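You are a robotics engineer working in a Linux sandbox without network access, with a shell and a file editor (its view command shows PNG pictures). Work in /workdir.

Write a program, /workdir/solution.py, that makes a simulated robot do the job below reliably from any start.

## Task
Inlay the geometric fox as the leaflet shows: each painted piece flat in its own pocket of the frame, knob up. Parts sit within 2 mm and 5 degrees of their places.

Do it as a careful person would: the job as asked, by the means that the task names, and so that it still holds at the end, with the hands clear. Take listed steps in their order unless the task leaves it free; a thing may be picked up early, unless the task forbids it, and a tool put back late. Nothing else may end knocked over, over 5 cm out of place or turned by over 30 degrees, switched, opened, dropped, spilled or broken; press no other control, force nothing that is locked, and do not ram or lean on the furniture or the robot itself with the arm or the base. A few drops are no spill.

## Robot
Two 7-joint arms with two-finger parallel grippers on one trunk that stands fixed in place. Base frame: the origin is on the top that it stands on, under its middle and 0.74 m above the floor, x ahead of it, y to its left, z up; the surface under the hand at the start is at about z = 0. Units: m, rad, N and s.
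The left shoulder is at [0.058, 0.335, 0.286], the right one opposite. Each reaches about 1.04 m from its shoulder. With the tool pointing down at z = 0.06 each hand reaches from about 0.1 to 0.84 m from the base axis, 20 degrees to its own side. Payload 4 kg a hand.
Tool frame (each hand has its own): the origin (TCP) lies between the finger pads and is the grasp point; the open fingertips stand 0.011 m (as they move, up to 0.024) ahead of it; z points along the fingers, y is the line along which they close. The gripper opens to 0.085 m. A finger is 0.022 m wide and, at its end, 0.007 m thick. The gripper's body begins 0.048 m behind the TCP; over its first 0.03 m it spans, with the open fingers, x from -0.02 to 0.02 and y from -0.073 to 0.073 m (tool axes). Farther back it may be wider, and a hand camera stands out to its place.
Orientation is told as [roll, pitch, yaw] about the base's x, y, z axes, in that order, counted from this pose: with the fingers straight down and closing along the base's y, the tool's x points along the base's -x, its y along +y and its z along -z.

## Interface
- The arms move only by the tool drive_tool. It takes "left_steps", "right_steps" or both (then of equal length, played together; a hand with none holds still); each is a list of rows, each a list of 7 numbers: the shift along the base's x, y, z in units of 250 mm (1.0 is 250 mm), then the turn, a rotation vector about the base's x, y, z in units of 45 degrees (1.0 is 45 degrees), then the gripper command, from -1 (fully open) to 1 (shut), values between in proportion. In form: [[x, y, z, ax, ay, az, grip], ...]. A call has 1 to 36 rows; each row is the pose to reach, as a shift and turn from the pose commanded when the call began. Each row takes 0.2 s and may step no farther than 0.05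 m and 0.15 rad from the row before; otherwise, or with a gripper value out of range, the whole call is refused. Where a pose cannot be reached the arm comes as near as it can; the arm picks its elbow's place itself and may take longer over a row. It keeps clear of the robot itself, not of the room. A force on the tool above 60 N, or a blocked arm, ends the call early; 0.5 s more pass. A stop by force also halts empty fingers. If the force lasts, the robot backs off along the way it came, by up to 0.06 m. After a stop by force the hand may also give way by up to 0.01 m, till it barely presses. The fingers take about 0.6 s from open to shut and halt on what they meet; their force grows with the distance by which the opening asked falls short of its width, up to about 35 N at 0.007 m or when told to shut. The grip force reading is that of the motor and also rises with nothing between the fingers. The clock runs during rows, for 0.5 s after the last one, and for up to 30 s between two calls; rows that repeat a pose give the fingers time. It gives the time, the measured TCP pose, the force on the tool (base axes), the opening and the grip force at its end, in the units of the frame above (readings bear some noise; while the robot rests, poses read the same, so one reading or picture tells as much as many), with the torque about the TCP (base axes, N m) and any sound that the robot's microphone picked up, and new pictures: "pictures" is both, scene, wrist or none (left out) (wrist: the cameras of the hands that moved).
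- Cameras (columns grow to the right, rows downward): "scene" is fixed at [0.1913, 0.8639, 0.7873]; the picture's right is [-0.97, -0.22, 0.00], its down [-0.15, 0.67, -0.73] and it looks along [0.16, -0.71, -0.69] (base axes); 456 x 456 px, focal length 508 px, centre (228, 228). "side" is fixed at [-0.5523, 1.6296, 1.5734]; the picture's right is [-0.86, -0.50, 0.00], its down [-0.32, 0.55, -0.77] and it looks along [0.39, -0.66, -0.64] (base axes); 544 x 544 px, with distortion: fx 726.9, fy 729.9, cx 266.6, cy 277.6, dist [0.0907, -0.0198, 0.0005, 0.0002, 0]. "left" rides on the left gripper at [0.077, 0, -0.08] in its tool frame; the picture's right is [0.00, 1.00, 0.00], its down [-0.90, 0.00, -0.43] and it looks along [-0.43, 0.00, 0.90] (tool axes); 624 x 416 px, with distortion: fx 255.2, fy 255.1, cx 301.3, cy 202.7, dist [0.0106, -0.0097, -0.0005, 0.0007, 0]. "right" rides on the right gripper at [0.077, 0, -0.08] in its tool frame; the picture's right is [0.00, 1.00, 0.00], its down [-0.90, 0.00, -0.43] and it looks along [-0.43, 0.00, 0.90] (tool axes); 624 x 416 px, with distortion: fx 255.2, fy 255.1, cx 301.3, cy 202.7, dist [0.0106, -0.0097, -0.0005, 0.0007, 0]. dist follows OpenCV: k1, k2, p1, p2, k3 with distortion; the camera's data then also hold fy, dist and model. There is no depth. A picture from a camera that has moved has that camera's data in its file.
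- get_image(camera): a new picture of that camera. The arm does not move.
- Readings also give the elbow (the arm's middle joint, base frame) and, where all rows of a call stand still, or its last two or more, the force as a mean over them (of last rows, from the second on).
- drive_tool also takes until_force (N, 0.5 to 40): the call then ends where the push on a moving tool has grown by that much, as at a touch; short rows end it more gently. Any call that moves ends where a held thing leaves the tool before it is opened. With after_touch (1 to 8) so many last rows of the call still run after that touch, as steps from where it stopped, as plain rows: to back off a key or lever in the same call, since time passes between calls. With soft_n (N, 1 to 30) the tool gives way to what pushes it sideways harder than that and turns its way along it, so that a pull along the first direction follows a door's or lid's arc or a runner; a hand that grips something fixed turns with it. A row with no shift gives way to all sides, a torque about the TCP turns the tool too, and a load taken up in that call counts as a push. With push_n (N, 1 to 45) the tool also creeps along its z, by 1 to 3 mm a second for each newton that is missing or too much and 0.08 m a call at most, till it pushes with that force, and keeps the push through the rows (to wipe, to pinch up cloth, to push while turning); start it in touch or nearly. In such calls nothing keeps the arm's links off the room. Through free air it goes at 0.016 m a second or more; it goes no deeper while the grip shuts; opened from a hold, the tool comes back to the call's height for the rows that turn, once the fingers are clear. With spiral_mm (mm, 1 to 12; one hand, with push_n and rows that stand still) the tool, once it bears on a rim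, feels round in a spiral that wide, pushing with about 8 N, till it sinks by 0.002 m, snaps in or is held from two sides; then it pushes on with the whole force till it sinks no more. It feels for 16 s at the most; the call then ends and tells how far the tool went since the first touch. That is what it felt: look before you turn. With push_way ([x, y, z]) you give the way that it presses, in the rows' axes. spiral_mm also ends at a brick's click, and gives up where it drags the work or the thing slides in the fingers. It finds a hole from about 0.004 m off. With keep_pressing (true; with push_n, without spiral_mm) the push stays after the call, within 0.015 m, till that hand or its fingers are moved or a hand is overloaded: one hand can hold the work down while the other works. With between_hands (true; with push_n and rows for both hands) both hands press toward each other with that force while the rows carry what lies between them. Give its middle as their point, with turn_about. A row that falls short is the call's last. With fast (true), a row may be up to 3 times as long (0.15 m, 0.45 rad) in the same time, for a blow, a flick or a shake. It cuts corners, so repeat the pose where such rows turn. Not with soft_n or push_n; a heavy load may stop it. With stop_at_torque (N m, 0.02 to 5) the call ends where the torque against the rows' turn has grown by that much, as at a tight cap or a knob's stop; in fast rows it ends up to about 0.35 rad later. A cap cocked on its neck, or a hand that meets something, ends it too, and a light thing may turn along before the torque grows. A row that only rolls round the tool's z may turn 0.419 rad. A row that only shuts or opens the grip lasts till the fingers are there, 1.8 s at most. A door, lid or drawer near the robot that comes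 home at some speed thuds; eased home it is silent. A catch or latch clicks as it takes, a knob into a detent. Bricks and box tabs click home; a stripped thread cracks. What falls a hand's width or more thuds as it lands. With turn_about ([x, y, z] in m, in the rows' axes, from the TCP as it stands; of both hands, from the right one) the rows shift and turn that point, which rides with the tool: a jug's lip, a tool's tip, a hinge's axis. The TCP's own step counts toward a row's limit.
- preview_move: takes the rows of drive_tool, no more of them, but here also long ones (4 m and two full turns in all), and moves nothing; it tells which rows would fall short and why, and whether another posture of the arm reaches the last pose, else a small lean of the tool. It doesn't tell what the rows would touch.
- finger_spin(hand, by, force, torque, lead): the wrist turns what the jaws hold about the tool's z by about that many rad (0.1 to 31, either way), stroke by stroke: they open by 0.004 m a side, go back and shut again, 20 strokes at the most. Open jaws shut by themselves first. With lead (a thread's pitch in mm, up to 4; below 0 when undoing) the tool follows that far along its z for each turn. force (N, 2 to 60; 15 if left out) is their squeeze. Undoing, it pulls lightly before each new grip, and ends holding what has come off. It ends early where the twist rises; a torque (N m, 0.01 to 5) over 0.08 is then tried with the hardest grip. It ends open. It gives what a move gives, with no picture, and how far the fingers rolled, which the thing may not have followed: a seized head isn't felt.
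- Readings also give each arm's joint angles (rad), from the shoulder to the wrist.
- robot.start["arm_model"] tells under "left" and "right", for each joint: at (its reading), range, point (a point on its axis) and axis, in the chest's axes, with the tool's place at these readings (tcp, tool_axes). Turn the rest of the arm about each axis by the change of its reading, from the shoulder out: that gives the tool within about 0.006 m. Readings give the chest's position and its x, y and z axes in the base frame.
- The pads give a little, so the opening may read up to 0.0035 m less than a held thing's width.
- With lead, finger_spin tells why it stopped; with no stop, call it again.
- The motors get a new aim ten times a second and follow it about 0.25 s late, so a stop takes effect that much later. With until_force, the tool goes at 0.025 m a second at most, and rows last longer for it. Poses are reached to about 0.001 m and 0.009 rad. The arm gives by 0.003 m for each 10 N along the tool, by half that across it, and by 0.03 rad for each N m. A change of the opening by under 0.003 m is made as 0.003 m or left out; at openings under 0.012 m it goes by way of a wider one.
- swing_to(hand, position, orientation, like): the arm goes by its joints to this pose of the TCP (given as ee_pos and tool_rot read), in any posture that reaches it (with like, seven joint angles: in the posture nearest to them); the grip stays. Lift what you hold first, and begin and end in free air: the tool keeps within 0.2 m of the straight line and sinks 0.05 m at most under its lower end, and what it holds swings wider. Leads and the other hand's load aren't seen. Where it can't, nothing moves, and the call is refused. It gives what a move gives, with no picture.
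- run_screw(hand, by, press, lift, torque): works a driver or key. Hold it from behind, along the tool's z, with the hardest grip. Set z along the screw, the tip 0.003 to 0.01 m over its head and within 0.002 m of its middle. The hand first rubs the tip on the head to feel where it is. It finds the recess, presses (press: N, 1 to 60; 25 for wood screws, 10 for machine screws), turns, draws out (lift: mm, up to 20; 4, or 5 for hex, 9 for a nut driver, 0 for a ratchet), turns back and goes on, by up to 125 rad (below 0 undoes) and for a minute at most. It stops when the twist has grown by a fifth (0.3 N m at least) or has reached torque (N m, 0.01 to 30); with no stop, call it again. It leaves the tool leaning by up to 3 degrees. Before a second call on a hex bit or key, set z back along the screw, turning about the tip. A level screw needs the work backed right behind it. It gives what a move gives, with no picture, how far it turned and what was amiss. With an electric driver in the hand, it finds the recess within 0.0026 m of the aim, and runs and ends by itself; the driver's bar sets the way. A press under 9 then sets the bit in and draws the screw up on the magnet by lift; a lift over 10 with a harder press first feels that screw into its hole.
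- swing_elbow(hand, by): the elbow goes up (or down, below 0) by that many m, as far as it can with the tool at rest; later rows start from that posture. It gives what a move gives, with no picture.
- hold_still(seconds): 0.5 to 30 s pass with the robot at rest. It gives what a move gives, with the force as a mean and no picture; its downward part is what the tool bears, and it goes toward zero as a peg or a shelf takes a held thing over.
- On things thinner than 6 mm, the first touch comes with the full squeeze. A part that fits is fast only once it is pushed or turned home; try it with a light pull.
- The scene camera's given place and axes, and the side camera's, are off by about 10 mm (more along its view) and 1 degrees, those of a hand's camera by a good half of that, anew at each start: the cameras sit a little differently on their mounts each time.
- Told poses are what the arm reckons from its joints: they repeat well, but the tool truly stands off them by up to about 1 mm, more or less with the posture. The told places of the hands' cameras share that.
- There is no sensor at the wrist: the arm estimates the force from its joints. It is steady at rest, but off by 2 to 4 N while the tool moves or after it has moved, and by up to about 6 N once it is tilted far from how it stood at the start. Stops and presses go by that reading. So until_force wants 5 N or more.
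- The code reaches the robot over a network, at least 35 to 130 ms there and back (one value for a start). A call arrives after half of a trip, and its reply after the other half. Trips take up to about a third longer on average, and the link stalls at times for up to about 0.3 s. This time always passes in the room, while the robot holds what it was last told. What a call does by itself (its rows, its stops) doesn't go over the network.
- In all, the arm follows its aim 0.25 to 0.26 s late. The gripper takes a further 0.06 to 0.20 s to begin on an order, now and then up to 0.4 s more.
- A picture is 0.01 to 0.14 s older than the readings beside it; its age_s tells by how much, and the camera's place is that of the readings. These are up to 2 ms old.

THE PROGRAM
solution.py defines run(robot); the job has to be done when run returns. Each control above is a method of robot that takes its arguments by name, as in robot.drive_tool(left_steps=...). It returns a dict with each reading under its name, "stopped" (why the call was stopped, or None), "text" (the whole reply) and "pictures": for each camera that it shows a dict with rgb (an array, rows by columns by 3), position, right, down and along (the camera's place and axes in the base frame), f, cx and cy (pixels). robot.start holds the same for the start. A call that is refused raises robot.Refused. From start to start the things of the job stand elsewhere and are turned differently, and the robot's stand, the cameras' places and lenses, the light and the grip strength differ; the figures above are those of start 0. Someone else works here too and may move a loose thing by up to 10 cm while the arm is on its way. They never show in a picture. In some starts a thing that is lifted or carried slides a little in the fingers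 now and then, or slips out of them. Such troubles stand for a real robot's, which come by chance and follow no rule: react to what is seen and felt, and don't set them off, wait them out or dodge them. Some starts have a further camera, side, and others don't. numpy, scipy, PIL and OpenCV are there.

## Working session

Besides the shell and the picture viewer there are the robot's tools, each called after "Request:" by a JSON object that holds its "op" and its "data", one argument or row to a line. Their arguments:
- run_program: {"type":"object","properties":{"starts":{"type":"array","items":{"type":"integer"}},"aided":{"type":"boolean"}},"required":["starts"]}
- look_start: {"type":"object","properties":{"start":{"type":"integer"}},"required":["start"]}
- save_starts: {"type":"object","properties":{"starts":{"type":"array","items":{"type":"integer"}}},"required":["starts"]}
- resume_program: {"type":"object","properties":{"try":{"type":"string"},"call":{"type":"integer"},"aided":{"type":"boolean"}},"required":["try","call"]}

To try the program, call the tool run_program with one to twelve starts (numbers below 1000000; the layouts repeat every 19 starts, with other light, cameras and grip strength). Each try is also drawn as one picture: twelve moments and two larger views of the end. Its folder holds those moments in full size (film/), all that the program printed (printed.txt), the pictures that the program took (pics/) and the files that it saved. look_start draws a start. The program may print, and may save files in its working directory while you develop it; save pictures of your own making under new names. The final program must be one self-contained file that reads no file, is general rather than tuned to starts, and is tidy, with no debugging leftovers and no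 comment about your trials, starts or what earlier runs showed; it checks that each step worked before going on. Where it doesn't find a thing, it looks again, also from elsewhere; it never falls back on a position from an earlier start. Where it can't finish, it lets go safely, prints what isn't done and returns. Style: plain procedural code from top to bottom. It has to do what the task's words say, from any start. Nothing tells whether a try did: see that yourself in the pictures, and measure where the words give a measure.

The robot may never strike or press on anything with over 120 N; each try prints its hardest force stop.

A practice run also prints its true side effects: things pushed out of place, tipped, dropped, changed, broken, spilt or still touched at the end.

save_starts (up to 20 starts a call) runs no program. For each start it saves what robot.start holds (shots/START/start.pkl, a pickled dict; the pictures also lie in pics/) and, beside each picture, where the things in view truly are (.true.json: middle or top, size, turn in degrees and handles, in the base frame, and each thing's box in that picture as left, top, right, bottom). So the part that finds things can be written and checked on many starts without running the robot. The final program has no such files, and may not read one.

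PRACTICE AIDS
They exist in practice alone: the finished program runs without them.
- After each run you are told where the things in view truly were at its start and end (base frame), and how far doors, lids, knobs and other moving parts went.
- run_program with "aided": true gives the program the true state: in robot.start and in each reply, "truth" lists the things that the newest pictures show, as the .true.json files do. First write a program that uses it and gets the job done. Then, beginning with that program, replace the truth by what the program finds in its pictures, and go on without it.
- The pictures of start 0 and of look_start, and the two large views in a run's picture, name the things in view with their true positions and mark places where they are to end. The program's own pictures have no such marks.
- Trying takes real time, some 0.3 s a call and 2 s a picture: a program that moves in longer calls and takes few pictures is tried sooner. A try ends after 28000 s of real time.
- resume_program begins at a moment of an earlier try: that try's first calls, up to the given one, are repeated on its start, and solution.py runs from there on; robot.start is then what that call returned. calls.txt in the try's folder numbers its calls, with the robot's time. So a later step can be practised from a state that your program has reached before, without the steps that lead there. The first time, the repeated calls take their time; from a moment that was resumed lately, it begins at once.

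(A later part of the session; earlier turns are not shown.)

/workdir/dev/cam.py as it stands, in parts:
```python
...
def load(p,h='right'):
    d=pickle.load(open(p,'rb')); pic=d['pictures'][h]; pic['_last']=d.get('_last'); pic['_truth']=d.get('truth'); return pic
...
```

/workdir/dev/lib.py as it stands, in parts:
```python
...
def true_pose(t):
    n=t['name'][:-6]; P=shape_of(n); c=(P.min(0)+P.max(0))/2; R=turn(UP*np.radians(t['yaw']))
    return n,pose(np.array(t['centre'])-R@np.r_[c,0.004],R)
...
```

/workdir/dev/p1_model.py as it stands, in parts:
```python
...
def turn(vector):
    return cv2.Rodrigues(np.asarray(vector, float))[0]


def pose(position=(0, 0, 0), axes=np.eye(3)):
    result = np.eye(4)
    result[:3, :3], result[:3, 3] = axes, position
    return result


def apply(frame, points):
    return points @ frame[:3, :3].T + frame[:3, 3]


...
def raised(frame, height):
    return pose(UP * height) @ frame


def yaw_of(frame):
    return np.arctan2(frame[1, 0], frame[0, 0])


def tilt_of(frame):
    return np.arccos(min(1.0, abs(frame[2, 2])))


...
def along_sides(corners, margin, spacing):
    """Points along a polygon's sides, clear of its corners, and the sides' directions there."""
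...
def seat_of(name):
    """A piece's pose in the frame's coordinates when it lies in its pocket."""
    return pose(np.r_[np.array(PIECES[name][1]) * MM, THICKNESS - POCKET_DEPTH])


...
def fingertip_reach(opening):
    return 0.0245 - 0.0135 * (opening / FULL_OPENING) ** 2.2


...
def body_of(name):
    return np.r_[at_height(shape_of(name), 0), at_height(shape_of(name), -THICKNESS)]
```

```bash
cd /workdir; head -60 v/summ.txt; ls runs; ls runs/005_start5 | head -20; cat runs/005_start5/calls.txt | head -20; python3 -c "
import pickle
s=pickle.load(open('shots/0/start.pkl','rb'))
for k,v in s.items():
    if k!='pictures': print(k,str(v)[:1500])
"
```

```text
== 0 ['scene', 'right', 'left', 'side'] [0.3997, 0.5858, 0.326] [0.3764, -0.0017, 0.2504] [0.0, 0.0, 0.0] [0.0, -0.002, 0.002] [-0.0, 0.0, 0.2858] [0.1913 0.8639 0.7873] 255.2 (416, 624, 3)
    fox frame [0.356, 0.086, 0.018] [0.216, 0.292, 0.019] -90.0 0 [0.008, 0.027] 
    left ear piece [0.375, -0.297, 0.02] [0.041, 0.055, 0.024] -35.0 0 [0.008, 0.032] 
    right ear piece [0.203, 0.259, 0.02] [0.041, 0.055, 0.024] 78.0 0 [0.008, 0.032] 
    forehead piece [0.464, 0.367, 0.02] [0.034, 0.069, 0.024] -125.0 0 [0.008, 0.032] 
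    left eye piece [0.401, 0.335, 0.02] [0.057, 0.073, 0.024] -81.0 0 [0.008, 0.032] 
    right eye piece [0.468, -0.254, 0.02] [0.057, 0.073, 0.024] -136.0 0 [0.008, 0.032] 
    left cheek piece [0.261, -0.27, 0.02] [0.062, 0.048, 0.024] -18.0 0 [0.008, 0.032] 
    right cheek piece [0.374, 0.485, 0.019] [0.062, 0.048, 0.024] 87.0 16 [-0.001, 0.04] 
    chest piece [0.102, -0.241, 0.012] [0.042, 0.072, 0.024] 88.0 0 [0.0, 0.024] 
    left shoulder piece [0.497, 0.455, 0.02] [0.053, 0.06, 0.024] -46.0 0 [0.008, 0.032] 
    right shoulder piece [0.434, -0.068, 0.02] [0.053, 0.06, 0.024] 95.0 0 [0.008, 0.032] 
    left leg piece [0.12, -0.079, 0.012] [0.057, 0.096, 0.024] 0.0 0 [0.0, 0.024] 
    right leg piece [0.263, 0.421, 0.02] [0.057, 0.096, 0.024] -92.0 0 [0.008, 0.032] 
    tail piece [0.287, -0.103, 0.02] [0.065, 0.077, 0.024] 51.0 0 [0.008, 0.032] 
    tail tip piece [0.419, 0.247, 0.02] [0.042, 0.056, 0.024] 155.0 0 [0.008, 0.032] 
    inlay drawing board [0.356, 0.086, 0.004] [0.79, 0.32, 0.008] -90.0 0 [0.0, 0.008] 
== 1 ['scene', 'right', 'left', 'side'] [0.4355, 0.1477, 0.3424] [0.428, -0.1684, 0.263] [0.0, 0.0, 0.0] [0.0, 0.0, 0.002] [-0.0003, -0.0, 0.2857] [-0.2801 -0.985   0.9441] 255.2 (416, 624, 3)
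    fox frame [0.353, -0.1, 0.018] [0.216, 0.292, 0.019] -90.0 0 [0.008, 0.027] 
    left ear piece [0.43, -0.554, 0.012] [0.041, 0.055, 0.024] 63.0 0 [0.0, 0.024] 
    right ear piece [0.18, 0.138, 0.017] [0.041, 0.055, 0.024] 172.0 17 [-0.001, 0.035] 
    forehead piece [0.464, 0.18, 0.02] [0.034, 0.069, 0.024] -125.0 0 [0.008, 0.032] 
    left eye piece [0.401, 0.149, 0.02] [0.057, 0.073, 0.024] -82.0 0 [0.008, 0.032] 
    right eye piece [0.463, -0.441, 0.02] [0.057, 0.073, 0.024] -136.0 0 [0.008, 0.032] 
    left cheek piece [0.434, -0.35, 0.02] [0.062, 0.048, 0.024] -95.0 0 [0.008, 0.032] 
    right cheek piece [0.356, 0.278, 0.02] [0.062, 0.048, 0.024] 4.0 0 [0.008, 0.032] 
    chest piece [0.183, -0.513, 0.015] [0.042, 0.072, 0.024] 39.0 14 [-0.004, 0.035] 
    left shoulder piece [0.445, 0.252, 0.02] [0.053, 0.06, 0.024] -31.0 0 [0.008, 0.032] 
    right shoulder piece [0.398, -0.26, 0.02] [0.053, 0.06, 0.024] -174.0 0 [0.008, 0.032] 
    left leg piece [0.152, -0.263, 0.012] [0.057, 0.096, 0.024] 176.0 0 [0.0, 0.024] 
    right leg piece [0.303, 0.17, 0.02] [0.057, 0.096, 0.024] 159.0 0 [0.008, 0.032] 
    tail piece [0.297, -0.49, 0.02] [0.065, 0.077, 0.024] 129.0 0 [0.008, 0.032] 
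    tail tip piece [0.474, 0.053, 0.02] [0.042, 0.056, 0.024] -89.0 0 [0.008, 0.032] 
    leaflet [0.633, -0.1, 0.133] [0.42, 0.193, 0.265] -90.0 0 [0.0, 0.265] 
== 2 ['scene', 'right', 'left', 'side'] [0.4212, 0.1841, 0.3547] [0.4376, -0.1413, 0.3206] [0.0, 0.0, -0.002] [0.002, 0.0, -0.007] [0.0, 0.0, 0.2859] [0.204  0.6429 0.6739] 255.2 (416, 624, 3)
    fox frame [0.353, -0.1, 0.018] [0.216, 0.292, 0.019] -90.0 0 [0.008, 0.027] 
    left ear piece [0.326, -0.566, 0.012] [0.041, 0.055, 0.024] 84.0 0 [0.0, 0.024] 
    right ear piece [0.301, 0.07, 0.02] [0.041, 0.055, 0.024] 116.0 0 [0.008, 0.032] 
    forehead piece [0.464, 0.18, 0.02] [0.034, 0.069, 0.024] -126.0 0 [0.008, 0.032] 
    left eye piece [0.318, 0.169, 0.02] [0.057, 0.073, 0.024] 105.0 0 [0.008, 0.032] 
    right eye piece [0.477, -0.469, 0.02] [0.057, 0.073, 0.024] -96.0 0 [0.008, 0.032] 
    left cheek piece [0.433, -0.35, 0.02] [0.062, 0.048, 0.024] -95.0 0 [0.008, 0.032] 
    right cheek piece [0.307, 0.272, 0.02] [0.062, 0.048, 0.024] -27.0 0 [0.008, 0.032] 
    chest piece [0.186, -0.461, 0.019] [0.042, 0.072, 0.024] -63.0 13 [-0.002, 0.04] 
    left shoulder piece [0.444, 0.28, 0.02] [0.053, 0.06, 0.024] 21.0 0 [0.008, 0.032] 
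    right shoulder piece [0.43, -0.248, 0.02] [0.053, 0.06, 0.024] -118.0 0 [0.008, 0.032] 
    left leg piece [0.234, -0.307, 0.02] [0.057, 0.096, 0.024] 71.0 0 [0.008, 0.032] 
    right leg piece [0.189, 0.123, 0.019] [0.057, 0.096, 0.024] 19.0 18 [-0.005, 0.044] 
    tail piece [0.346, -0.4, 0.02] [0.065, 0.077, 0.024] -161.0 0 [0.008, 0.032] 
    tail tip piece [0.387, 0.055, 0.02] [0.042, 0.056, 0.024] -36.0 0 [0.008, 0.032] 
    leaflet [0.632, -0.11, 0.133] [0.42, 0.193, 0.265] -90.0 0 [0.0, 0.265] 
== 3 ['scene', 'right', 'left', 'side'] [0.5019, 0.4961, 0.3017] [0.3761, -0.0161, 0.3002] [0.0, 0.0, 0.0] [0.002, -0.002, 0.0] [-0.0001, 0.0001, 0.286] [ 0.5411 -0.8169  0.6792] 255.2 (416, 624, 3)
    fox frame [0.353, 0.0, 0.018] [0.216, 0.292, 0.019] -90.0 0 [0.008, 0.027] 
    left ear piece [0.093, -0.194, 0.012] [0.041, 0.055, 0.024] 88.0 0 [0.0, 0.024] 
    right ear piece [0.181, 0.216, 0.017] [0.041, 0.055, 0.024] -6.0 16 [-0.001, 0.035] 
    forehead piece [0.502, 0.31, 0.02] [0.034, 0.069, 0.024] -57.0 0 [0.008, 0.032] 
    left eye piece [0.401, 0.249, 0.02] [0.057, 0.073, 0.024] -82.0 0 [0.008, 0.032] 
    right eye piece [0.462, -0.341, 0.02] [0.057, 0.073, 0.024] -136.0 0 [0.008, 0.032] 
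    left cheek piece [0.427, -0.239, 0.02] [0.062, 0.048, 0.024] 75.0 0 [0.008, 0.032] 
    right cheek piece [0.32, 0.381, 0.02] [0.062, 0.048, 0.024] -10.0 0 [0.008, 0.032] 
002_start9
003_start3
004_start1
004_start9
005_start13
005_start5
Fleft0.pkl
Fleft1.pkl
Fleft2.pkl
Fleft3.pkl
Fleft4.pkl
Fright0.pkl
Fright1.pkl
Fright2.pkl
Fright3.pkl
Fright4.pkl
P_chestpiece_0.pkl
P_chestpiece_1.pkl
P_foreheadpiece_0.pkl
P_foreheadpiece_1.pkl
P_foreheadpiece_2.pkl
P_foreheadpiece_3.pkl
P_leftcheekpiece_0.pkl
P_leftcheekpiece_1.pkl
P_leftcheekpiece_2.pkl
P_leftcheekpiece_3.pkl
1 3.5 s swing_to
2 17.8 s swing_to
3 31.7 s swing_to
4 31.8 s get_image
5 46.9 s swing_to
6 46.9 s get_image
7 59.8 s swing_to
8 59.9 s get_image
9 69.2 s swing_to
10 69.3 s get_image
11 80.4 s swing_to
12 80.5 s get_image
13 81.7 s drive_tool
14 83.8 s swing_to
15 83.9 s get_image
16 86.3 s swing_to
17 86.4 s get_image
18 91.6 s swing_to
19 91.7 s get_image
20 98.7 s swing_to
stopped None
text clock: 0.0
left_ee_pos: [0.3997, 0.5858, 0.326]
left_tool_rot: [0.0, 0.0, 0.0]
left_force: [0.0, 0.0, 0.0]
left_torque: [0.0, 0.0, 0.0]
left_width: 0.0852
left_gripper_force: 0.1
left_joint angles: [-0.353, 0.284, 0.403, 1.478, -0.112, 1.401, -2.382]
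left_elbow: [0.1709, 0.3769, 0.6889]
right_ee_pos: [0.3764, -0.0017, 0.2504]
right_tool_rot: [0.0, -0.002, 0.002]
right_force: [0.0, 0.0, 0.0]
right_torque: [0.0, 0.0, 0.0]
right_width: 0.0852
right_gripper_force: 0.0
right_joint angles: [0.792, 0.398, -0.012, 1.545, 0.005, 1.199, 2.337]
right_elbow: [0.178, -0.2179, 0.674]
chest position: [-0.0, 0.0, 0.2858]
chest axes: [[1.0, 0.0004, 0.0], [-0.0004, 1.0, 0.0], [0.0, 0.0, 1.0]]
clock 0.0
left_ee_pos [0.3997, 0.5858, 0.326]
left_tool_rot [0.0, 0.0, 0.0]
left_force [0.0, 0.0, 0.0]
left_torque [0.0, 0.0, 0.0]
left_width 0.0852
left_gripper_force 0.1
left_joint angles [-0.353, 0.284, 0.403, 1.478, -0.112, 1.401, -2.382]
left_elbow [0.1709, 0.3769, 0.6889]
right_ee_pos [0.3764, -0.0017, 0.2504]
right_tool_rot [0.0, -0.002, 0.002]
right_force [0.0, 0.0, 0.0]
right_torque [0.0, 0.0, 0.0]
right_width 0.0852
right_gripper_force 0.0
right_joint angles [0.792, 0.398, -0.012, 1.545, 0.005, 1.199, 2.337]
right_elbow [0.178, -0.2179, 0.674]
chest position [-0.0, 0.0, 0.2858]
chest axes [[1.0, 0.0004, 0.0], [-0.0004, 1.0, 0.0], [0.0, 0.0, 1.0]]
arm_model {'left': {'at': [-0.35186, 0.28414, 0.40335, 1.47847, -0.11135, 1.40202, -2.3822], 'range': [[-3.05433, 3.05433], [-2.19911, 2.19911], [-3.05433, 3.05433], [0.03491, 2.53073], [-3.05433, 3.05433], [-2.04204, 2.04204], [-3.05433, 3.05433]], 'point': [[0.06, 0.33, -0.1283], [0.0581, 0.335, 0.0], [0.1113, 0.3614, 0.202], [0.171, 0.377, 0.4032], [0.3242, 0.5138, 0.3675], [0.4, 0.5856, 0.3496], [0.4, 0.5855, 0.1822]], 'axis': [[0.0, 0.0, -1.0], [-0.3447, 0.9387, 0.0], [0.2632, 0.0966, 0.9599], [-0.6708, 0.7335, 0.11], [0.7147, 0.6789, -0.1682], [-0.6886, 0.7251, 0.0006], [-0.0006, 0.0002, -1.0]], 'slides': [False, False, False, False, False, False, False], 'tcp': [0.4, 0.5856, 0.0401], 'tool_axes':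 [[-1.0, -0.0001, 0.0006], [-0.0001, 1.0, 0.0002], [-0.0006, 0.0002, -1.0]]}, 'right': {'at': [0.79255, 0.39706, -0.01152, 1.54479, 0.00506, 1.19852, 2.337], 'range': [[-3.05433, 3.05433], [-2.19911, 2.19911], [-3.05433, 3.05433], [0.03491, 2.53073], [-3.05433, 3.05433], [-2.04204, 2.04204], [-3.05433, 3.05433]], 'point': [[0.06, -0.33, -0.1283], [0.0638, -0.3338, 0.0], [0.1255, -0.2803, 0.194], [0.178, -0.2179, 0.3881], [0.3081, -0.0735, 0.3125], [0.3764, -0.0022, 0.2741], [0.3764, -0.002, 0.1066]], 'axis': [[0.0, 0.0, 1.0], [-0.7122, 0.702, 0.0], [-0.2715, -0.2754, -0.9222], [-0.7196, 0.6944, 0.0044], [-0.6459, -0.6717, 0.3627], [-0.7209, 0.6931, -0.0002], [-0.0009, -0.0006, 1.0]], 'slides': [False, False, False, False, False, False, False], 'tcp': [0.3765, -0.0019, -0.0354], 'tool_axe
```

View /workdir/start0/pics/000_scene.png

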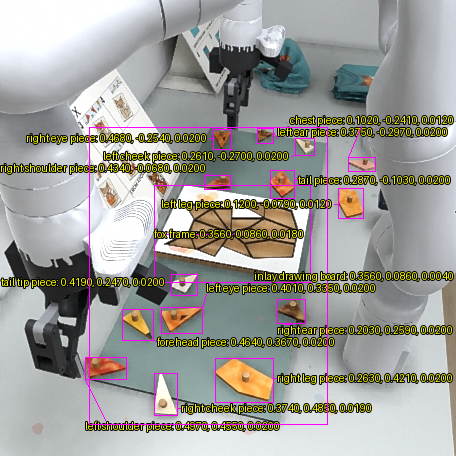

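View /workdir/start0/pics/000_side.png

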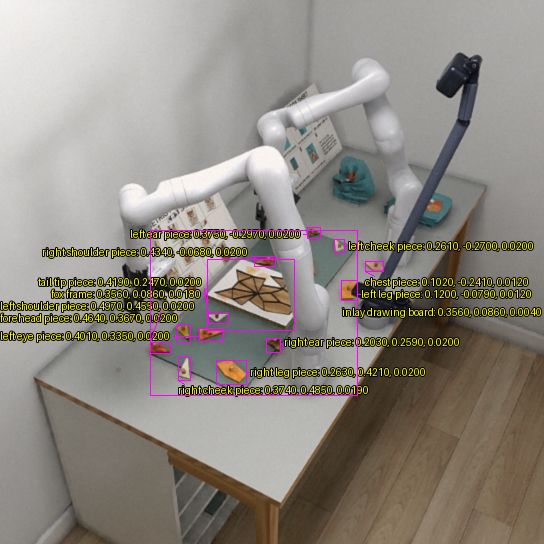

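```bash
cd /workdir; cat > dev/hard.py <<'E'
exec(open('/workdir/dev/lib.py').read())
import re
L={}
for line in open('v/summ.txt'):
    if line.startswith('=='): k=int(line.split()[1]); L[k]={}; continue
    m=re.match(r'\s+(.*?) \[(.*?)\] \[(.*?)\] (\S+) (\S+)',line)
    L[k][m[1]]=(np.array(eval(m[2])),float(m[4]),float(m[5]))
for k,T in L.items():
    s=f"{k} F{T['fox frame'][0][:2]} n={sum('piece' in n for n in T)}:"
    for n,(c,y,t) in T.items():
        if 'piece' not in n: continue
        _,P=true_pose(dict(name=n,centre=c,yaw=y)); p=P[:3,3]
        r=[np.hypot(p[0]-.06,p[1]-sg*.33) for sg in(1,-1)]
        if min(r)<.25 and (max(r)>.72 or p[0]<.15): s+=f" [{n[:-6]} {p[0]:.2f},{p[1]:.2f} r{min(r):.2f}/{max(r):.2f} t{t:.0f}]"
    print(s)
E
python3 dev/hard.py; ls shots/0 shots/0/pics; cat runs/005_start5/printed.txt | head -20
```

```text
shots/0:
pics
start.pkl

shots/0/pics:
000_left.json
000_left.png
000_left.true.json
000_right.json
000_right.png
000_right.true.json
000_scene.json
000_scene.png
000_scene.true.json
000_side.json
000_side.png
000_side.true.json
swing left [0.3  0.62 0.3 ] err [-0.4 -0.2  0.3] [ 0.002 -0.002  0.   ] dq [ 0.04 -0.    0.05  0.   -0.01 -0.    0.01] t 3.5 None
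swing right [ 0.3  -0.62  0.3 ] err [ 0.2 -0.1  0.5] [0.    0.    0.002] dq [ 0.06 -0.    0.08 -0.   -0.01  0.    0.01] t 14.3 None
swing left [ 0.296 -0.013  0.218] err [ 0.4 -0.2  0.2] [ 0.    -0.     0.005] dq [-0.04  0.   -0.06 -0.01  0.02 -0.   -0.03] t 13.9 None
swing left [0.346 0.021 0.168] err [-0.2 -0.3 -0.4] [0.005 0.001 0.002] dq [ 0.01  0.    0.02 -0.   -0.01  0.    0.  ] t 15.2 None
swing left [ 0.337 -0.029  0.14 ] err [-0.3  0.1 -0.2] [0.002 0.004 0.001] dq [ 0.01  0.    0.01 -0.   -0.01  0.01  0.01] t 12.9 None
swing left [ 0.372 -0.001  0.12 ] err [-0.3  0.2  0.2] [-0.004 -0.    -0.004] dq [ 0.02 -0.    0.03  0.   -0.03 -0.01  0.03] t 9.4 None
swing left [ 0.339 -0.013  0.103] err [-0.3  0.3 -0.3] [-0.005  0.     0.   ] dq [-0.01 -0.   -0.02  0.01  0.01 -0.01 -0.01] t 11.2 None
swing left [0.249 0.144 0.17 ] err [-0.4  0.2  0.4] [-0.006 -0.004  0.002] dq [-0.03 -0.   -0.03  0.    0.   -0.01 -0.  ] t 2.1 None
swing left [0.231 0.142 0.096] err [-0.4  0.3  0.1] [-0.003  0.003 -0.001] dq [ 0.02 -0.    0.03  0.   -0.03 -0.    0.03] t 2.5 None
swing left [0.248 0.13  0.096] err [-0.5 -0.1 -0.4] [0.001 0.004 0.002] dq [-0.01  0.   -0.01 -0.    0.    0.   -0.01] t 5.3 None
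swing left [0.256 0.157 0.096] err [ 0.2  0.3 -0.1] [ 0.003  0.003 -0.   ] dq [ 0.03  0.    0.04 -0.   -0.02  0.    0.03] t 7.1 None
swing left [0.465 0.266 0.17 ] err [ 0.  -0.1  0.1] [-0.003  0.001  0.002] dq [-0.05  0.   -0.06 -0.    0.03  0.   -0.03] t 12.8 None
swing left [0.455 0.254 0.096] err [-0.2 -0.4 -0.3] [0.004 0.    0.001] dq [ 0.04 -0.    0.05  0.   -0.03  0.    0.03] t 2.3 None
swing left [0.476 0.255 0.096] err [-0.   0.4  0.1] [-0.001  0.002 -0.001] dq [-0.    0.    0.   -0.   -0.    0.01  0.  ] t 5.2 None
swing left [0.466 0.281 0.096] err [-0.1  0.3 -0.2] [-0.    -0.002 -0.001] dq [ 0.02 -0.    0.03  0.   -0.03 -0.    0.03] t 7.2 None
swing left [0.401 0.236 0.17 ] err [ 0.2 -0.5 -0.1] [-0.003 -0.001  0.005] dq [-0.02  0.   -0.02  0.    0.   -0.   -0.01] t 12.9 None
swing left [0.389 0.226 0.096] err [-0.3  0.   0.3] [-0.001  0.004 -0.   ] dq [ 0.03  0.    0.04 -0.   -0.04  0.01  0.04] t 2.4 None
swing left [0.411 0.224 0.096] err [ 0.1  0.4 -0. ] [-0.001  0.004  0.001] dq [-0.01  0.   -0.01 -0.    0.01  0.   -0.01] t 5.3 None
swing left [0.404 0.251 0.096] err [-0.5 -0.2  0.1] [ 0.     0.    -0.002] dq [ 0.03 -0.    0.04  0.   -0.03 -0.    0.03] t 7.1 None
swing left [0.315 0.364 0.17 ] err [0.  0.3 0.1] [-0.001  0.001  0.   ] dq [-0.03  0.   -0.03 -0.    0.01  0.   -0.  ] t 13.1 NoneTraceback (most recent call last):
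  File "/workdir/dev/hard.py", line 7, in <module>
    L[k][m[1]]=(np.array(eval(m[2])),float(m[4]),float(m[5]))
                              ~^^^
TypeError: 'NoneType' object is not subscriptable
```

```bash
cd /workdir; cat > dev/layouts.py <<'E'
import glob,json
def layouts():
    L={}
    for k in range(19):
        T={}
        for f in glob.glob(f'/workdir/shots/{k}/pics/*.true.json'):
            d=json.load(open(f))
            for t in (d if isinstance(d,list) else d.get('things',d.get('truth'))): T[t['name']]=t
        L[k]=T
    return L
E
head -c 900 shots/0/pics/000_scene.true.json; cat dev/summ.py
```

```text
{"time_s": 0.0, "things": [{"name": "fox frame", "centre": [0.356, 0.086, 0.018], "size": [0.216, 0.292, 0.019], "yaw": -90.0, "tilt": 0, "foot_top_z": [0.008, 0.027], "box": [154, 185, 310, 282]}, {"name": "left ear piece", "centre": [0.375, -0.297, 0.02], "size": [0.041, 0.055, 0.024], "yaw": -35.0, "tilt": 0, "foot_top_z": [0.008, 0.032], "box": [257, 128, 273, 143]}, {"name": "right ear piece", "centre": [0.203, 0.259, 0.02], "size": [0.041, 0.055, 0.024], "yaw": 78.0, "tilt": 0, "foot_top_z": [0.008, 0.032], "box": [277, 299, 305, 323]}, {"name": "forehead piece", "centre": [0.464, 0.367, 0.02], "size": [0.034, 0.069, 0.024], "yaw": -125.0, "tilt": 0, "foot_top_z": [0.008, 0.032], "box": [122, 309, 153, 340]}, {"name": "left eye piece", "centre": [0.401, 0.335, 0.02], "size": [0.057, 0.073, 0.024], "yaw": -81.0, "tilt": 0, "foot_top_z": [0.008, 0.032], "box": [161, 307, 202, 333]}, import pickle,json,glob,numpy as np
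for s in range(19):
    d=pickle.load(open(f'shots/{s}/start.pkl','rb'))
    T={}
    for f in glob.glob(f'shots/{s}/pics/*.true.json'):
        for t in json.load(open(f))['things']: T[t['name']]=t
    print('==',s,list(d['pictures']),d['left_ee_pos'],d['right_ee_pos'],d['left_tool_rot'],d['right_tool_rot'],d['chest position'], d['pictures']['scene']['position'], d['pictures']['left']['f'],d['pictures']['left']['rgb'].shape)
    for n,t in T.items():
        print('   ',n,t.get('centre'),t.get('size'),t.get('yaw'),t.get('tilt'),t.get('foot_top_z'), '' if 'size' in t else t)
```

```bash
cd /workdir; cat > dev/layouts.py <<'E'
import glob,json
def layouts():
    L={}
    for k in range(19):
        T={}
        for f in glob.glob(f'/workdir/shots/{k}/pics/*.true.json'):
            for t in json.load(open(f))['things']: T[t['name']]=t
        L[k]=T
    return L
E
cat > dev/hard.py <<'E'
exec(open('/workdir/dev/lib.py').read()); exec(open('/workdir/dev/layouts.py').read())
for k,T in layouts().items():
    s=f"{k} F{T['fox frame']['centre'][:2]} n={sum('piece' in n for n in T)}:"
    for n,t in T.items():
        if 'piece' not in n: continue
        _,P=true_pose(t); p=P[:3,3]
        r=[np.hypot(p[0]-.06,p[1]-sg*.33) for sg in(1,-1)]
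        if min(r)<.25 and (max(r)>.72 or p[0]<.15) or p[0]<.15: s+=f" [{n[:-6]} {p[0]:.2f},{p[1]:.2f} r{min(r):.2f}/{max(r):.2f} t{t['tilt']:.0f}]"
    print(s)
E
python3 dev/hard.py; python3 -c "
import pickle
s=pickle.load(open('shots/0/start.pkl','rb'))
print(s['arm_model'].keys(), s['arm_model']['right'])"
```

```text
0 F[0.356, 0.086] n=14: [chest 0.10,-0.24 r0.10/0.57 t0] [left leg 0.12,-0.08 r0.25/0.42 t0] [right leg 0.26,0.43 r0.22/0.78 t0]
1 F[0.353, -0.1] n=14: [chest 0.18,-0.51 r0.22/0.85 t14] [left leg 0.15,-0.26 r0.11/0.59 t0]
2 F[0.353, -0.1] n=14: [chest 0.19,-0.46 r0.18/0.80 t13]
3 F[0.353, 0.0] n=14: [left ear 0.10,-0.20 r0.14/0.53 t0]
4 F[0.356, 0.095] n=14: [chest 0.12,-0.16 r0.18/0.50 t0] [right leg 0.24,0.42 r0.21/0.78 t0]
5 F[0.352, -0.013] n=14: [chest 0.14,-0.17 r0.18/0.51 t0]
6 F[0.353, 0.1] n=14: [chest 0.12,-0.21 r0.14/0.54 t0] [right leg 0.24,0.38 r0.19/0.73 t0]
7 F[0.353, 0.1] n=14: [chest 0.11,-0.23 r0.11/0.56 t0] [left leg 0.11,-0.07 r0.26/0.41 t0] [right leg 0.20,0.43 r0.17/0.77 t0]
8 F[0.3, -0.037] n=14: [chest 0.18,-0.42 r0.15/0.76 t0] [right leg 0.11,0.18 r0.16/0.51 t8] [tail 0.21,-0.52 r0.24/0.86 t0]
9 F[0.352, -0.202] n=14: [left leg 0.29,-0.41 r0.24/0.78 t0] [tail 0.14,-0.46 r0.16/0.80 t5]
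10 F[0.303, 0.05] n=14: [left ear 0.09,-0.08 r0.25/0.41 t0] [right ear 0.12,0.21 r0.14/0.54 t13] [left cheek 0.08,-0.18 r0.15/0.51 t0] [right cheek 0.27,0.41 r0.23/0.77 t0] [chest -0.02,-0.22 r0.13/0.56 t0] [tail 0.19,-0.38 r0.14/0.73 t0]
11 F[0.353, 0.0] n=14: [chest 0.21,-0.40 r0.17/0.75 t13] [left leg 0.08,-0.20 r0.13/0.53 t0]
12 F[0.303, 0.05] n=14: [left ear -0.05,-0.22 r0.15/0.56 t0] [left leg 0.13,-0.14 r0.20/0.48 t8]
13 F[0.353, 0.0] n=14:
14 F[0.303, 0.05] n=14: [left ear 0.27,-0.36 r0.21/0.72 t20] [right cheek 0.25,0.42 r0.21/0.77 t0] [chest -0.02,-0.15 r0.19/0.49 t0]
15 F[0.303, -0.05] n=14: [chest 0.00,-0.25 r0.10/0.59 t0] [left leg 0.06,-0.16 r0.17/0.49 t0] [tail 0.17,-0.39 r0.13/0.73 t0]
16 F[0.353, -0.1] n=14: [chest 0.11,-0.23 r0.11/0.56 t0] [tail 0.18,-0.47 r0.18/0.80 t14]
17 F[0.353, 0.0] n=14: [left ear 0.24,-0.47 r0.23/0.82 t0] [chest 0.02,-0.10 r0.23/0.43 t0]
18 F[0.353, 0.0] n=14: [left ear 0.21,-0.38 r0.16/0.73 t0] [chest 0.04,-0.21 r0.12/0.54 t0]
dict_keys(['left', 'right']) {'at': [0.79255, 0.39706, -0.01152, 1.54479, 0.00506, 1.19852, 2.337], 'range': [[-3.05433, 3.05433], [-2.19911, 2.19911], [-3.05433, 3.05433], [0.03491, 2.53073], [-3.05433, 3.05433], [-2.04204, 2.04204], [-3.05433, 3.05433]], 'point': [[0.06, -0.33, -0.1283], [0.0638, -0.3338, 0.0], [0.1255, -0.2803, 0.194], [0.178, -0.2179, 0.3881], [0.3081, -0.0735, 0.3125], [0.3764, -0.0022, 0.2741], [0.3764, -0.002, 0.1066]], 'axis': [[0.0, 0.0, 1.0], [-0.7122, 0.702, 0.0], [-0.2715, -0.2754, -0.9222], [-0.7196, 0.6944, 0.0044], [-0.6459, -0.6717, 0.3627], [-0.7209, 0.6931, -0.0002], [-0.0009, -0.0006, 1.0]], 'slides': [False, False, False, False, False, False, False], 'tcp': [0.3765, -0.0019, -0.0354], 'tool_axes': [[-1.0, -0.0005, -0.0009], [-0.0005, 1.0, 0.0006], [0.0009, 0.0006, -1.0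]]}
```

```bash
cd /workdir; cat > dev/p3_arms.py <<'E'
# ---------------------------------------------------------------- the arms and the room they need

# Balls (x, y, z, radius) in the tool frame that cover the hand, its camera and the wrist.
HAND_BALLS = np.array([(0.085, 0, -0.092, 0.025), (0.065, 0.03, -0.16, 0.03), (0.065, -0.03, -0.16, 0.03),
                       (-0.05, 0, -0.09, 0.025), (0, 0.035, -0.05, 0.022), (0, -0.035, -0.05, 0.022),
                       (0, 0, -0.1, 0.045), (0, 0, -0.17, 0.047), (0, 0, -0.24, 0.047), (0, 0, -0.31, 0.052)])
KNOB_TOPS = FRAME_TOP + THICKNESS - POCKET_DEPTH + KNOB_HEIGHT
CARRY_HEIGHT = KNOB_TOPS + THICKNESS + 14 * MM
ARM_RADIUS, MAST_RADIUS = 0.047, 0.04
LEAFLET_FOOT, LEAFLET_TOP = 0.18, 0.27
PICK_OPENING, RELEASE_OPENING = 0.034, 0.019


def arm_of(start, hand):
    model = start["arm_model"][hand]
    chest = pose(start["chest position"], np.array(start["chest axes"]).T)
    axes = np.array(model["axis"]) @ chest[:3, :3].T
    tool = pose(model["tcp"], Rotation.from_matrix(np.array(model["tool_axes"]).T).as_matrix())
    return {"at": np.array(model["at"]), "range": np.array(model["range"]), "tool": chest @ tool,
            "axes": axes / norm(axes, axis=1)[:, None], "points": apply(chest, np.array(model["point"]))}


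def forward(arm, joints):
    """The tool's pose at these joint angles, and each joint's axis and place."""
    moved, axes, points = np.eye(4), [], []
    for axis, point, angle in zip(arm["axes"], arm["points"], joints - arm["at"]):
        axes.append(moved[:3, :3] @ axis)
        points.append(apply(moved, point))
        spin = turn(axis * angle)
        moved = moved @ pose(point - spin @ point, spin)
    return moved @ arm["tool"], np.array(axes), np.array(points)


def solve(arm, tool, joints, free=np.ones(7)):
    """The joint angles nearest to these that put the tool at this pose, or None."""
    for _ in range(25):
        now, axes, points = forward(arm, joints)
        error = gap(now, tool) * [1, 1, 1, 0.3, 0.3, 0.3]
        if norm(error) < 0.5 * MM:
            return joints
        slopes = np.c_[np.cross(axes, now[:3, 3] - points), 0.3 * axes].T * free
        step = slopes.T @ np.linalg.solve(slopes @ slopes.T + 1e-4 * np.eye(6), error)
        joints = joints + step * min(1, 0.5 / abs(step).max())
    return None


def slack_of(arm, joints):
    """How far the arm is from its nearest joint limit or from being stretched, in rad."""
    if joints is None:
        return -1.0
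    return min((joints - arm["range"][:, 0]).min(), (arm["range"][:, 1] - joints).min(), joints[3] - 0.25)


def posture(arm, tool, swivel=0.0):
    """The joint angles, elbow up and swung aside by swivel, that put the tool at this pose, or None."""
    wrist = tool[:3, 3] - 0.31 * tool[:3, 2] - arm["points"][1]
    if not 0.23 < norm(wrist) < 0.735:
        return None
    joints = np.array([np.arctan2(wrist[1], wrist[0]) * arm["axes"][0, 2], 0.5, swivel, 1.8, 0, 0.9, 0])
    now, axes, _ = forward(arm, joints)
    joints[6] = np.arctan2(np.cross(now[:3, 0], tool[:3, 0]) @ axes[6], now[:3, 0] @ tool[:3, 0])
    joints = solve(arm, tool, joints, np.arange(7) != 2)
    return None if joints is None else (joints + np.pi) % (2 * np.pi) - np.pi


def leaning(yaw, lean):
    """The axes of a tool that leans about its closing line, with its camera on the upper side."""
    return turn(UP * yaw) @ turn([0, lean, 0]) @ TOOL_DOWN


def room_at(job, points):
    """How far points are from the robot's posts, the leaflet and what lies beyond the board's ends."""
    x, y, z = np.moveaxis(points, -1, 0)
    middle = job["board"][:3, 3]
    room = [np.maximum(0.81 * (middle[0] + LEAFLET_FOOT - x) + 0.59 * z, z - LEAFLET_TOP),
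            np.maximum(BOARD_HALF[0] + 0.24 - abs(y - middle[1]), z - 0.14),
            np.hypot(x, y) - MAST_RADIUS]
    for arm in job["arms"].values():
        room.append(np.hypot(x - arm["points"][0, 0], y - arm["points"][0, 1]) - ARM_RADIUS)
    return np.min(room, 0)


def clearance(job, tool):
    """The least distance from the hand, fingertips aside, to anything that may stand in its way."""
    centres = apply(tool, HAND_BALLS[:, :3])
    return (np.minimum(room_at(job, centres), centres[:, 2] - KNOB_TOPS + 0.01) - HAND_BALLS[:, 3]).min()


def finger_room(tool, obstacles, opening):
    """The least distance from the fingers at this pose to any of these points."""
    x, y, z = apply(inv(tool), obstacles).T
    return np.max([abs(x) - 0.011, abs(y) - opening / 2 - 0.011, z - fingertip_reach(0)], 0).min()


def grip_of(yaw, lean):
    """The tool's pose in a piece's frame when it holds the knob, with the fingertips just clear."""
    axes, aside = leaning(yaw, lean), 0.007 * np.sin(lean)
    height = 3 * MM + (0.011 - aside) * abs(np.sin(lean))
    return pose(UP * height - axes @ [-aside, 0, fingertip_reach(2 * KNOB_RADIUS)], axes)


def levelled(piece, height):
    return pose([piece[0, 3], piece[1, 3], height], turn(UP * yaw_of(piece)))


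def carry_path(arm, grip, start, end):
    """Level poses at carrying height that take a held piece from one posture of the arm to another."""
    count = 3 + int(abs(end - start).max() / 0.3)
    shares = np.linspace(0, 1, count)[:, None] ** [0.8, 0.6, 1, 0.6, 1, 0.6, 1.3]
    return [levelled(forward(arm, start + share * (end - start))[0] @ inv(grip), CARRY_HEIGHT)
            for share in shares]


def path_is_free(job, hand, name, grip, joints, pieces):
    """Whether the arm, starting at these joint angles, can take a held piece through these poses."""
    arm, corners = job["arms"][hand], body_of(name)
    least = min(0.008, room_at(job, apply(pieces[0], corners)).min() - 2 * MM)
    for piece in pieces:
        joints = solve(arm, piece @ grip, joints)
        if (slack_of(arm, joints) < 0.06 or clearance(job, piece @ grip) < 0.008
                or room_at(job, apply(piece, corners)).min() < least):
            return False
    return True


def obstacles_near(job, piece):
    """Points on the frame and on the other pieces, which the fingers have to miss."""
    frame = job["frame"]
    others = [(other["name"], other["pose"]) for other in job["loose"]
              if norm(other["pose"][:3, 3] - piece[:3, 3]) > 0.015]
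    others += [(name, frame @ seat_of(name)) for name in job["placed"]]
    return np.concatenate([apply(frame, along_sides(PLATE, 0, 8 * MM)[0])]
                          + [apply(place, np.r_[PIECE_EDGES[name][0], KNOB_RIM]) for name, place in others])


def ways_to_move(job, name, piece, goal):
    """Plans, best first, to take a piece by its knob and carry it to the goal."""
    obstacles = obstacles_near(job, piece)
    options = []
    for lean in (0, 0.2, -0.2, 0.4, 0.55, 0.7, 0.85):
        for yaw in np.radians(np.arange(0, 360, 12)):
            grip = grip_of(yaw, lean)
            room = min(clearance(job, piece @ grip), clearance(job, goal @ grip))
            if room < 0.008:
                continue
            x, y, _ = apply(inv(grip), PIECE_EDGES[name][0]).T
            cost = (2 * abs(lean) + 30 * max(0, 0.03 - room) + np.mean((x < 0) & (abs(y) < 0.028))
                    + 300 * max(0, 0.002 - finger_room(piece @ grip, obstacles, PICK_OPENING))
                    + 100 * max(0, 0.005 - finger_room(raised(piece, 3 * MM) @ grip, obstacles, PICK_OPENING)))
            options += [(cost + 0.3 * (hand != job["busy"]) + abs(swivel), hand, grip, swivel)
                        for hand in HANDS for swivel in (0, 0.4, -0.4)]
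    options.sort(key=lambda option: option[0])
    plans = []
    for index, (cost, hand, grip, swivel) in enumerate(options):
        arm = job["arms"][hand]
        start = posture(arm, piece @ grip, swivel)
        end = posture(arm, goal @ grip) if slack_of(arm, start) > 0.08 else None
        if slack_of(arm, end) > 0.08:
            cost += 3 * max(0, 0.45 - min(slack_of(arm, start), slack_of(arm, end)))
            plans.append((cost + 0.05 * abs(end - start).max(), hand, grip, start, end))
            plans.sort(key=lambda plan: plan[0])
        while plans and (index + 1 == len(options) or plans[0][0] <= options[index + 1][0]):
            _, hand, grip, start, end = plans.pop(0)
            path = carry_path(job["arms"][hand], grip, start, end)
            if path_is_free(job, hand, name, grip, start, [piece] + path + [goal]):
                yield {"hand": hand, "grip": grip, "joints": start, "path": path, "cost": _}


E
cat > dev/t2.py <<'E'
exec(open('/workdir/dev/lib.py').read()); exec(open('/workdir/dev/layouts.py').read())
import time,sys
for k,T in layouts().items():
    st=pickle.load(open(f'shots/{k}/start.pkl','rb'))
    c=T['fox frame']['centre']; R=turn(UP*np.radians(T['fox frame']['yaw']))
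    F=pose(np.r_[c[:2],FRAME_TOP]-R@MIDDLE,R)
    loose=[dict(zip(('name','pose'),true_pose(t))) for n,t in T.items() if 'piece' in n]
    job=dict(arms={h:arm_of(st,h) for h in HANDS},frame=F,board=F@pose(MIDDLE),loose=loose,placed=[],busy='right')
    s=f'{k}:'; t0=time.time()
    for n in sum(STEPS,()):
        g=[x for x in loose if x['name']==n][0]
        p=next(ways_to_move(job,n,g['pose'],F@seat_of(n)),None)
        if p is None: s+=f" [{n} NONE {g['pose'][:2,3]}]"
        else:
            job['busy']=p['hand']
            if p['cost']>1.0: s+=f" [{n} {p['hand'][0]} {g['pose'][:2,3].round(2)} lean{tilt_of(p['grip']):.2f} sw{p['joints'][2]:.1f} c{p['cost']:.1f}]"
        loose.remove(g) if False else job.update(loose=[x for x in job['loose'] if x is not g]); job['placed'].append(n)
    print(s,round(time.time()-t0,1),flush=True)
E
python3 dev/t2.py
```

```text
0: [chest l [ 0.1  -0.24] lean0.20 sw0.0 c1.5] [right leg r [0.26 0.43] lean0.40 sw0.0 c1.5] 2.0
1: [chest r [ 0.18 -0.51] lean0.20 sw0.0 c2.1] [left leg l [ 0.15 -0.26] lean0.20 sw0.0 c1.0] [tail r [ 0.3  -0.49] lean0.20 sw0.0 c1.5] 1.9
2: [chest l [ 0.19 -0.46] lean0.40 sw0.0 c1.4] [right leg r [0.19 0.12] lean0.20 sw0.0 c1.1] [tail l [ 0.34 -0.4 ] lean0.40 sw0.0 c1.1] 1.5
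3: [right cheek l [0.34 0.38] lean0.20 sw0.0 c1.3] [chest r [ 0.38 -0.45] lean0.20 sw0.0 c1.2] [left leg l [ 0.16 -0.36] lean0.20 sw0.0 c2.0] 1.7
4: [right leg r [0.24 0.42] lean0.20 sw0.0 c1.8] 1.8
5: [left ear r [ 0.31 -0.39] lean0.20 sw0.0 c1.4] [right cheek r [0.32 0.35] lean0.20 sw0.0 c1.1] 1.5
6: [left ear r [ 0.39 -0.32] lean0.20 sw0.0 c1.1] [right cheek l [0.32 0.46] lean0.20 sw0.0 c1.1] [left leg l [ 0.23 -0.06] lean0.20 sw0.0 c1.1] 2.3
7: [left eye r [0.35 0.38] lean0.40 sw0.0 c1.3] [chest l [ 0.11 -0.23] lean0.00 sw0.0 c1.4] [left leg l [ 0.11 -0.07] lean0.20 sw0.0 c1.0] [right leg r [0.2  0.43] lean0.20 sw0.0 c1.7] 1.9
8: [left ear r [ 0.33 -0.39] lean0.20 sw0.0 c1.2] [chest l [ 0.18 -0.42] lean0.20 sw0.0 c1.3] [right leg r [0.11 0.18] lean0.20 sw0.0 c1.0] [tail r [ 0.21 -0.52] lean0.20 sw0.0 c2.0] 2.0
9: [right shoulder l [ 0.44 -0.36] lean0.40 sw0.0 c1.3] [chest r [ 0.22 -0.6 ] lean0.00 sw0.0 c1.5] [left leg l [ 0.29 -0.41] lean0.40 sw0.0 c1.4] [tail l [ 0.14 -0.46] lean0.40 sw0.0 c1.1] 2.5
10: [left ear l [ 0.09 -0.08] lean0.00 sw0.0 c1.1] [right cheek r [0.27 0.41] lean0.40 sw0.0 c1.7] [left shoulder l [0.47 0.44] lean0.00 sw0.0 c1.3] [tail l [ 0.19 -0.38] lean0.20 sw0.0 c1.1] 1.7
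11: [left ear r [ 0.32 -0.39] lean0.20 sw0.0 c1.3] [right cheek l [0.31 0.41] lean0.20 sw0.0 c1.3] [chest l [ 0.21 -0.4 ] lean0.20 sw0.0 c1.1] 1.9
12: [right cheek l [0.32 0.44] lean0.00 sw0.0 c1.3] [chest l [ 0.17 -0.36] lean0.00 sw0.0 c1.1] 1.9
13: [right cheek r [0.32 0.36] lean0.20 sw0.0 c1.1] 1.7
14: [left ear l [ 0.27 -0.36] lean0.20 sw0.0 c1.2] [right cheek r [0.25 0.42] lean0.40 sw0.0 c1.6] [left shoulder l [0.43 0.4 ] lean0.00 sw0.0 c1.2] [right leg r [0.17 0.35] lean0.00 sw0.0 c1.2] 1.9
15: [left ear r [ 0.3  -0.44] lean0.20 sw0.0 c1.5] [chest l [ 0.   -0.25] lean0.20 sw0.0 c1.4] 1.5
16: [left cheek r [ 0.33 -0.44] lean0.00 sw0.0 c1.1] [chest l [ 0.11 -0.23] lean0.20 sw0.0 c1.5] [right leg r [0.2  0.23] lean0.20 sw0.0 c1.2] [tail l [ 0.18 -0.47] lean0.40 sw0.0 c1.4] 2.0
17: [left ear r [ 0.24 -0.47] lean0.20 sw0.0 c1.8] [right cheek r [0.35 0.39] lean0.20 sw0.0 c1.4] [chest l [ 0.02 -0.1 ] lean0.20 sw0.0 c1.2] [tail l [ 0.3  -0.33] lean0.20 sw0.0 c1.0] 1.9
18: [left ear l [ 0.21 -0.38] lean0.20 sw0.0 c1.2] [right cheek l [0.32 0.39] lean0.20 sw0.0 c1.2] 1.5
```

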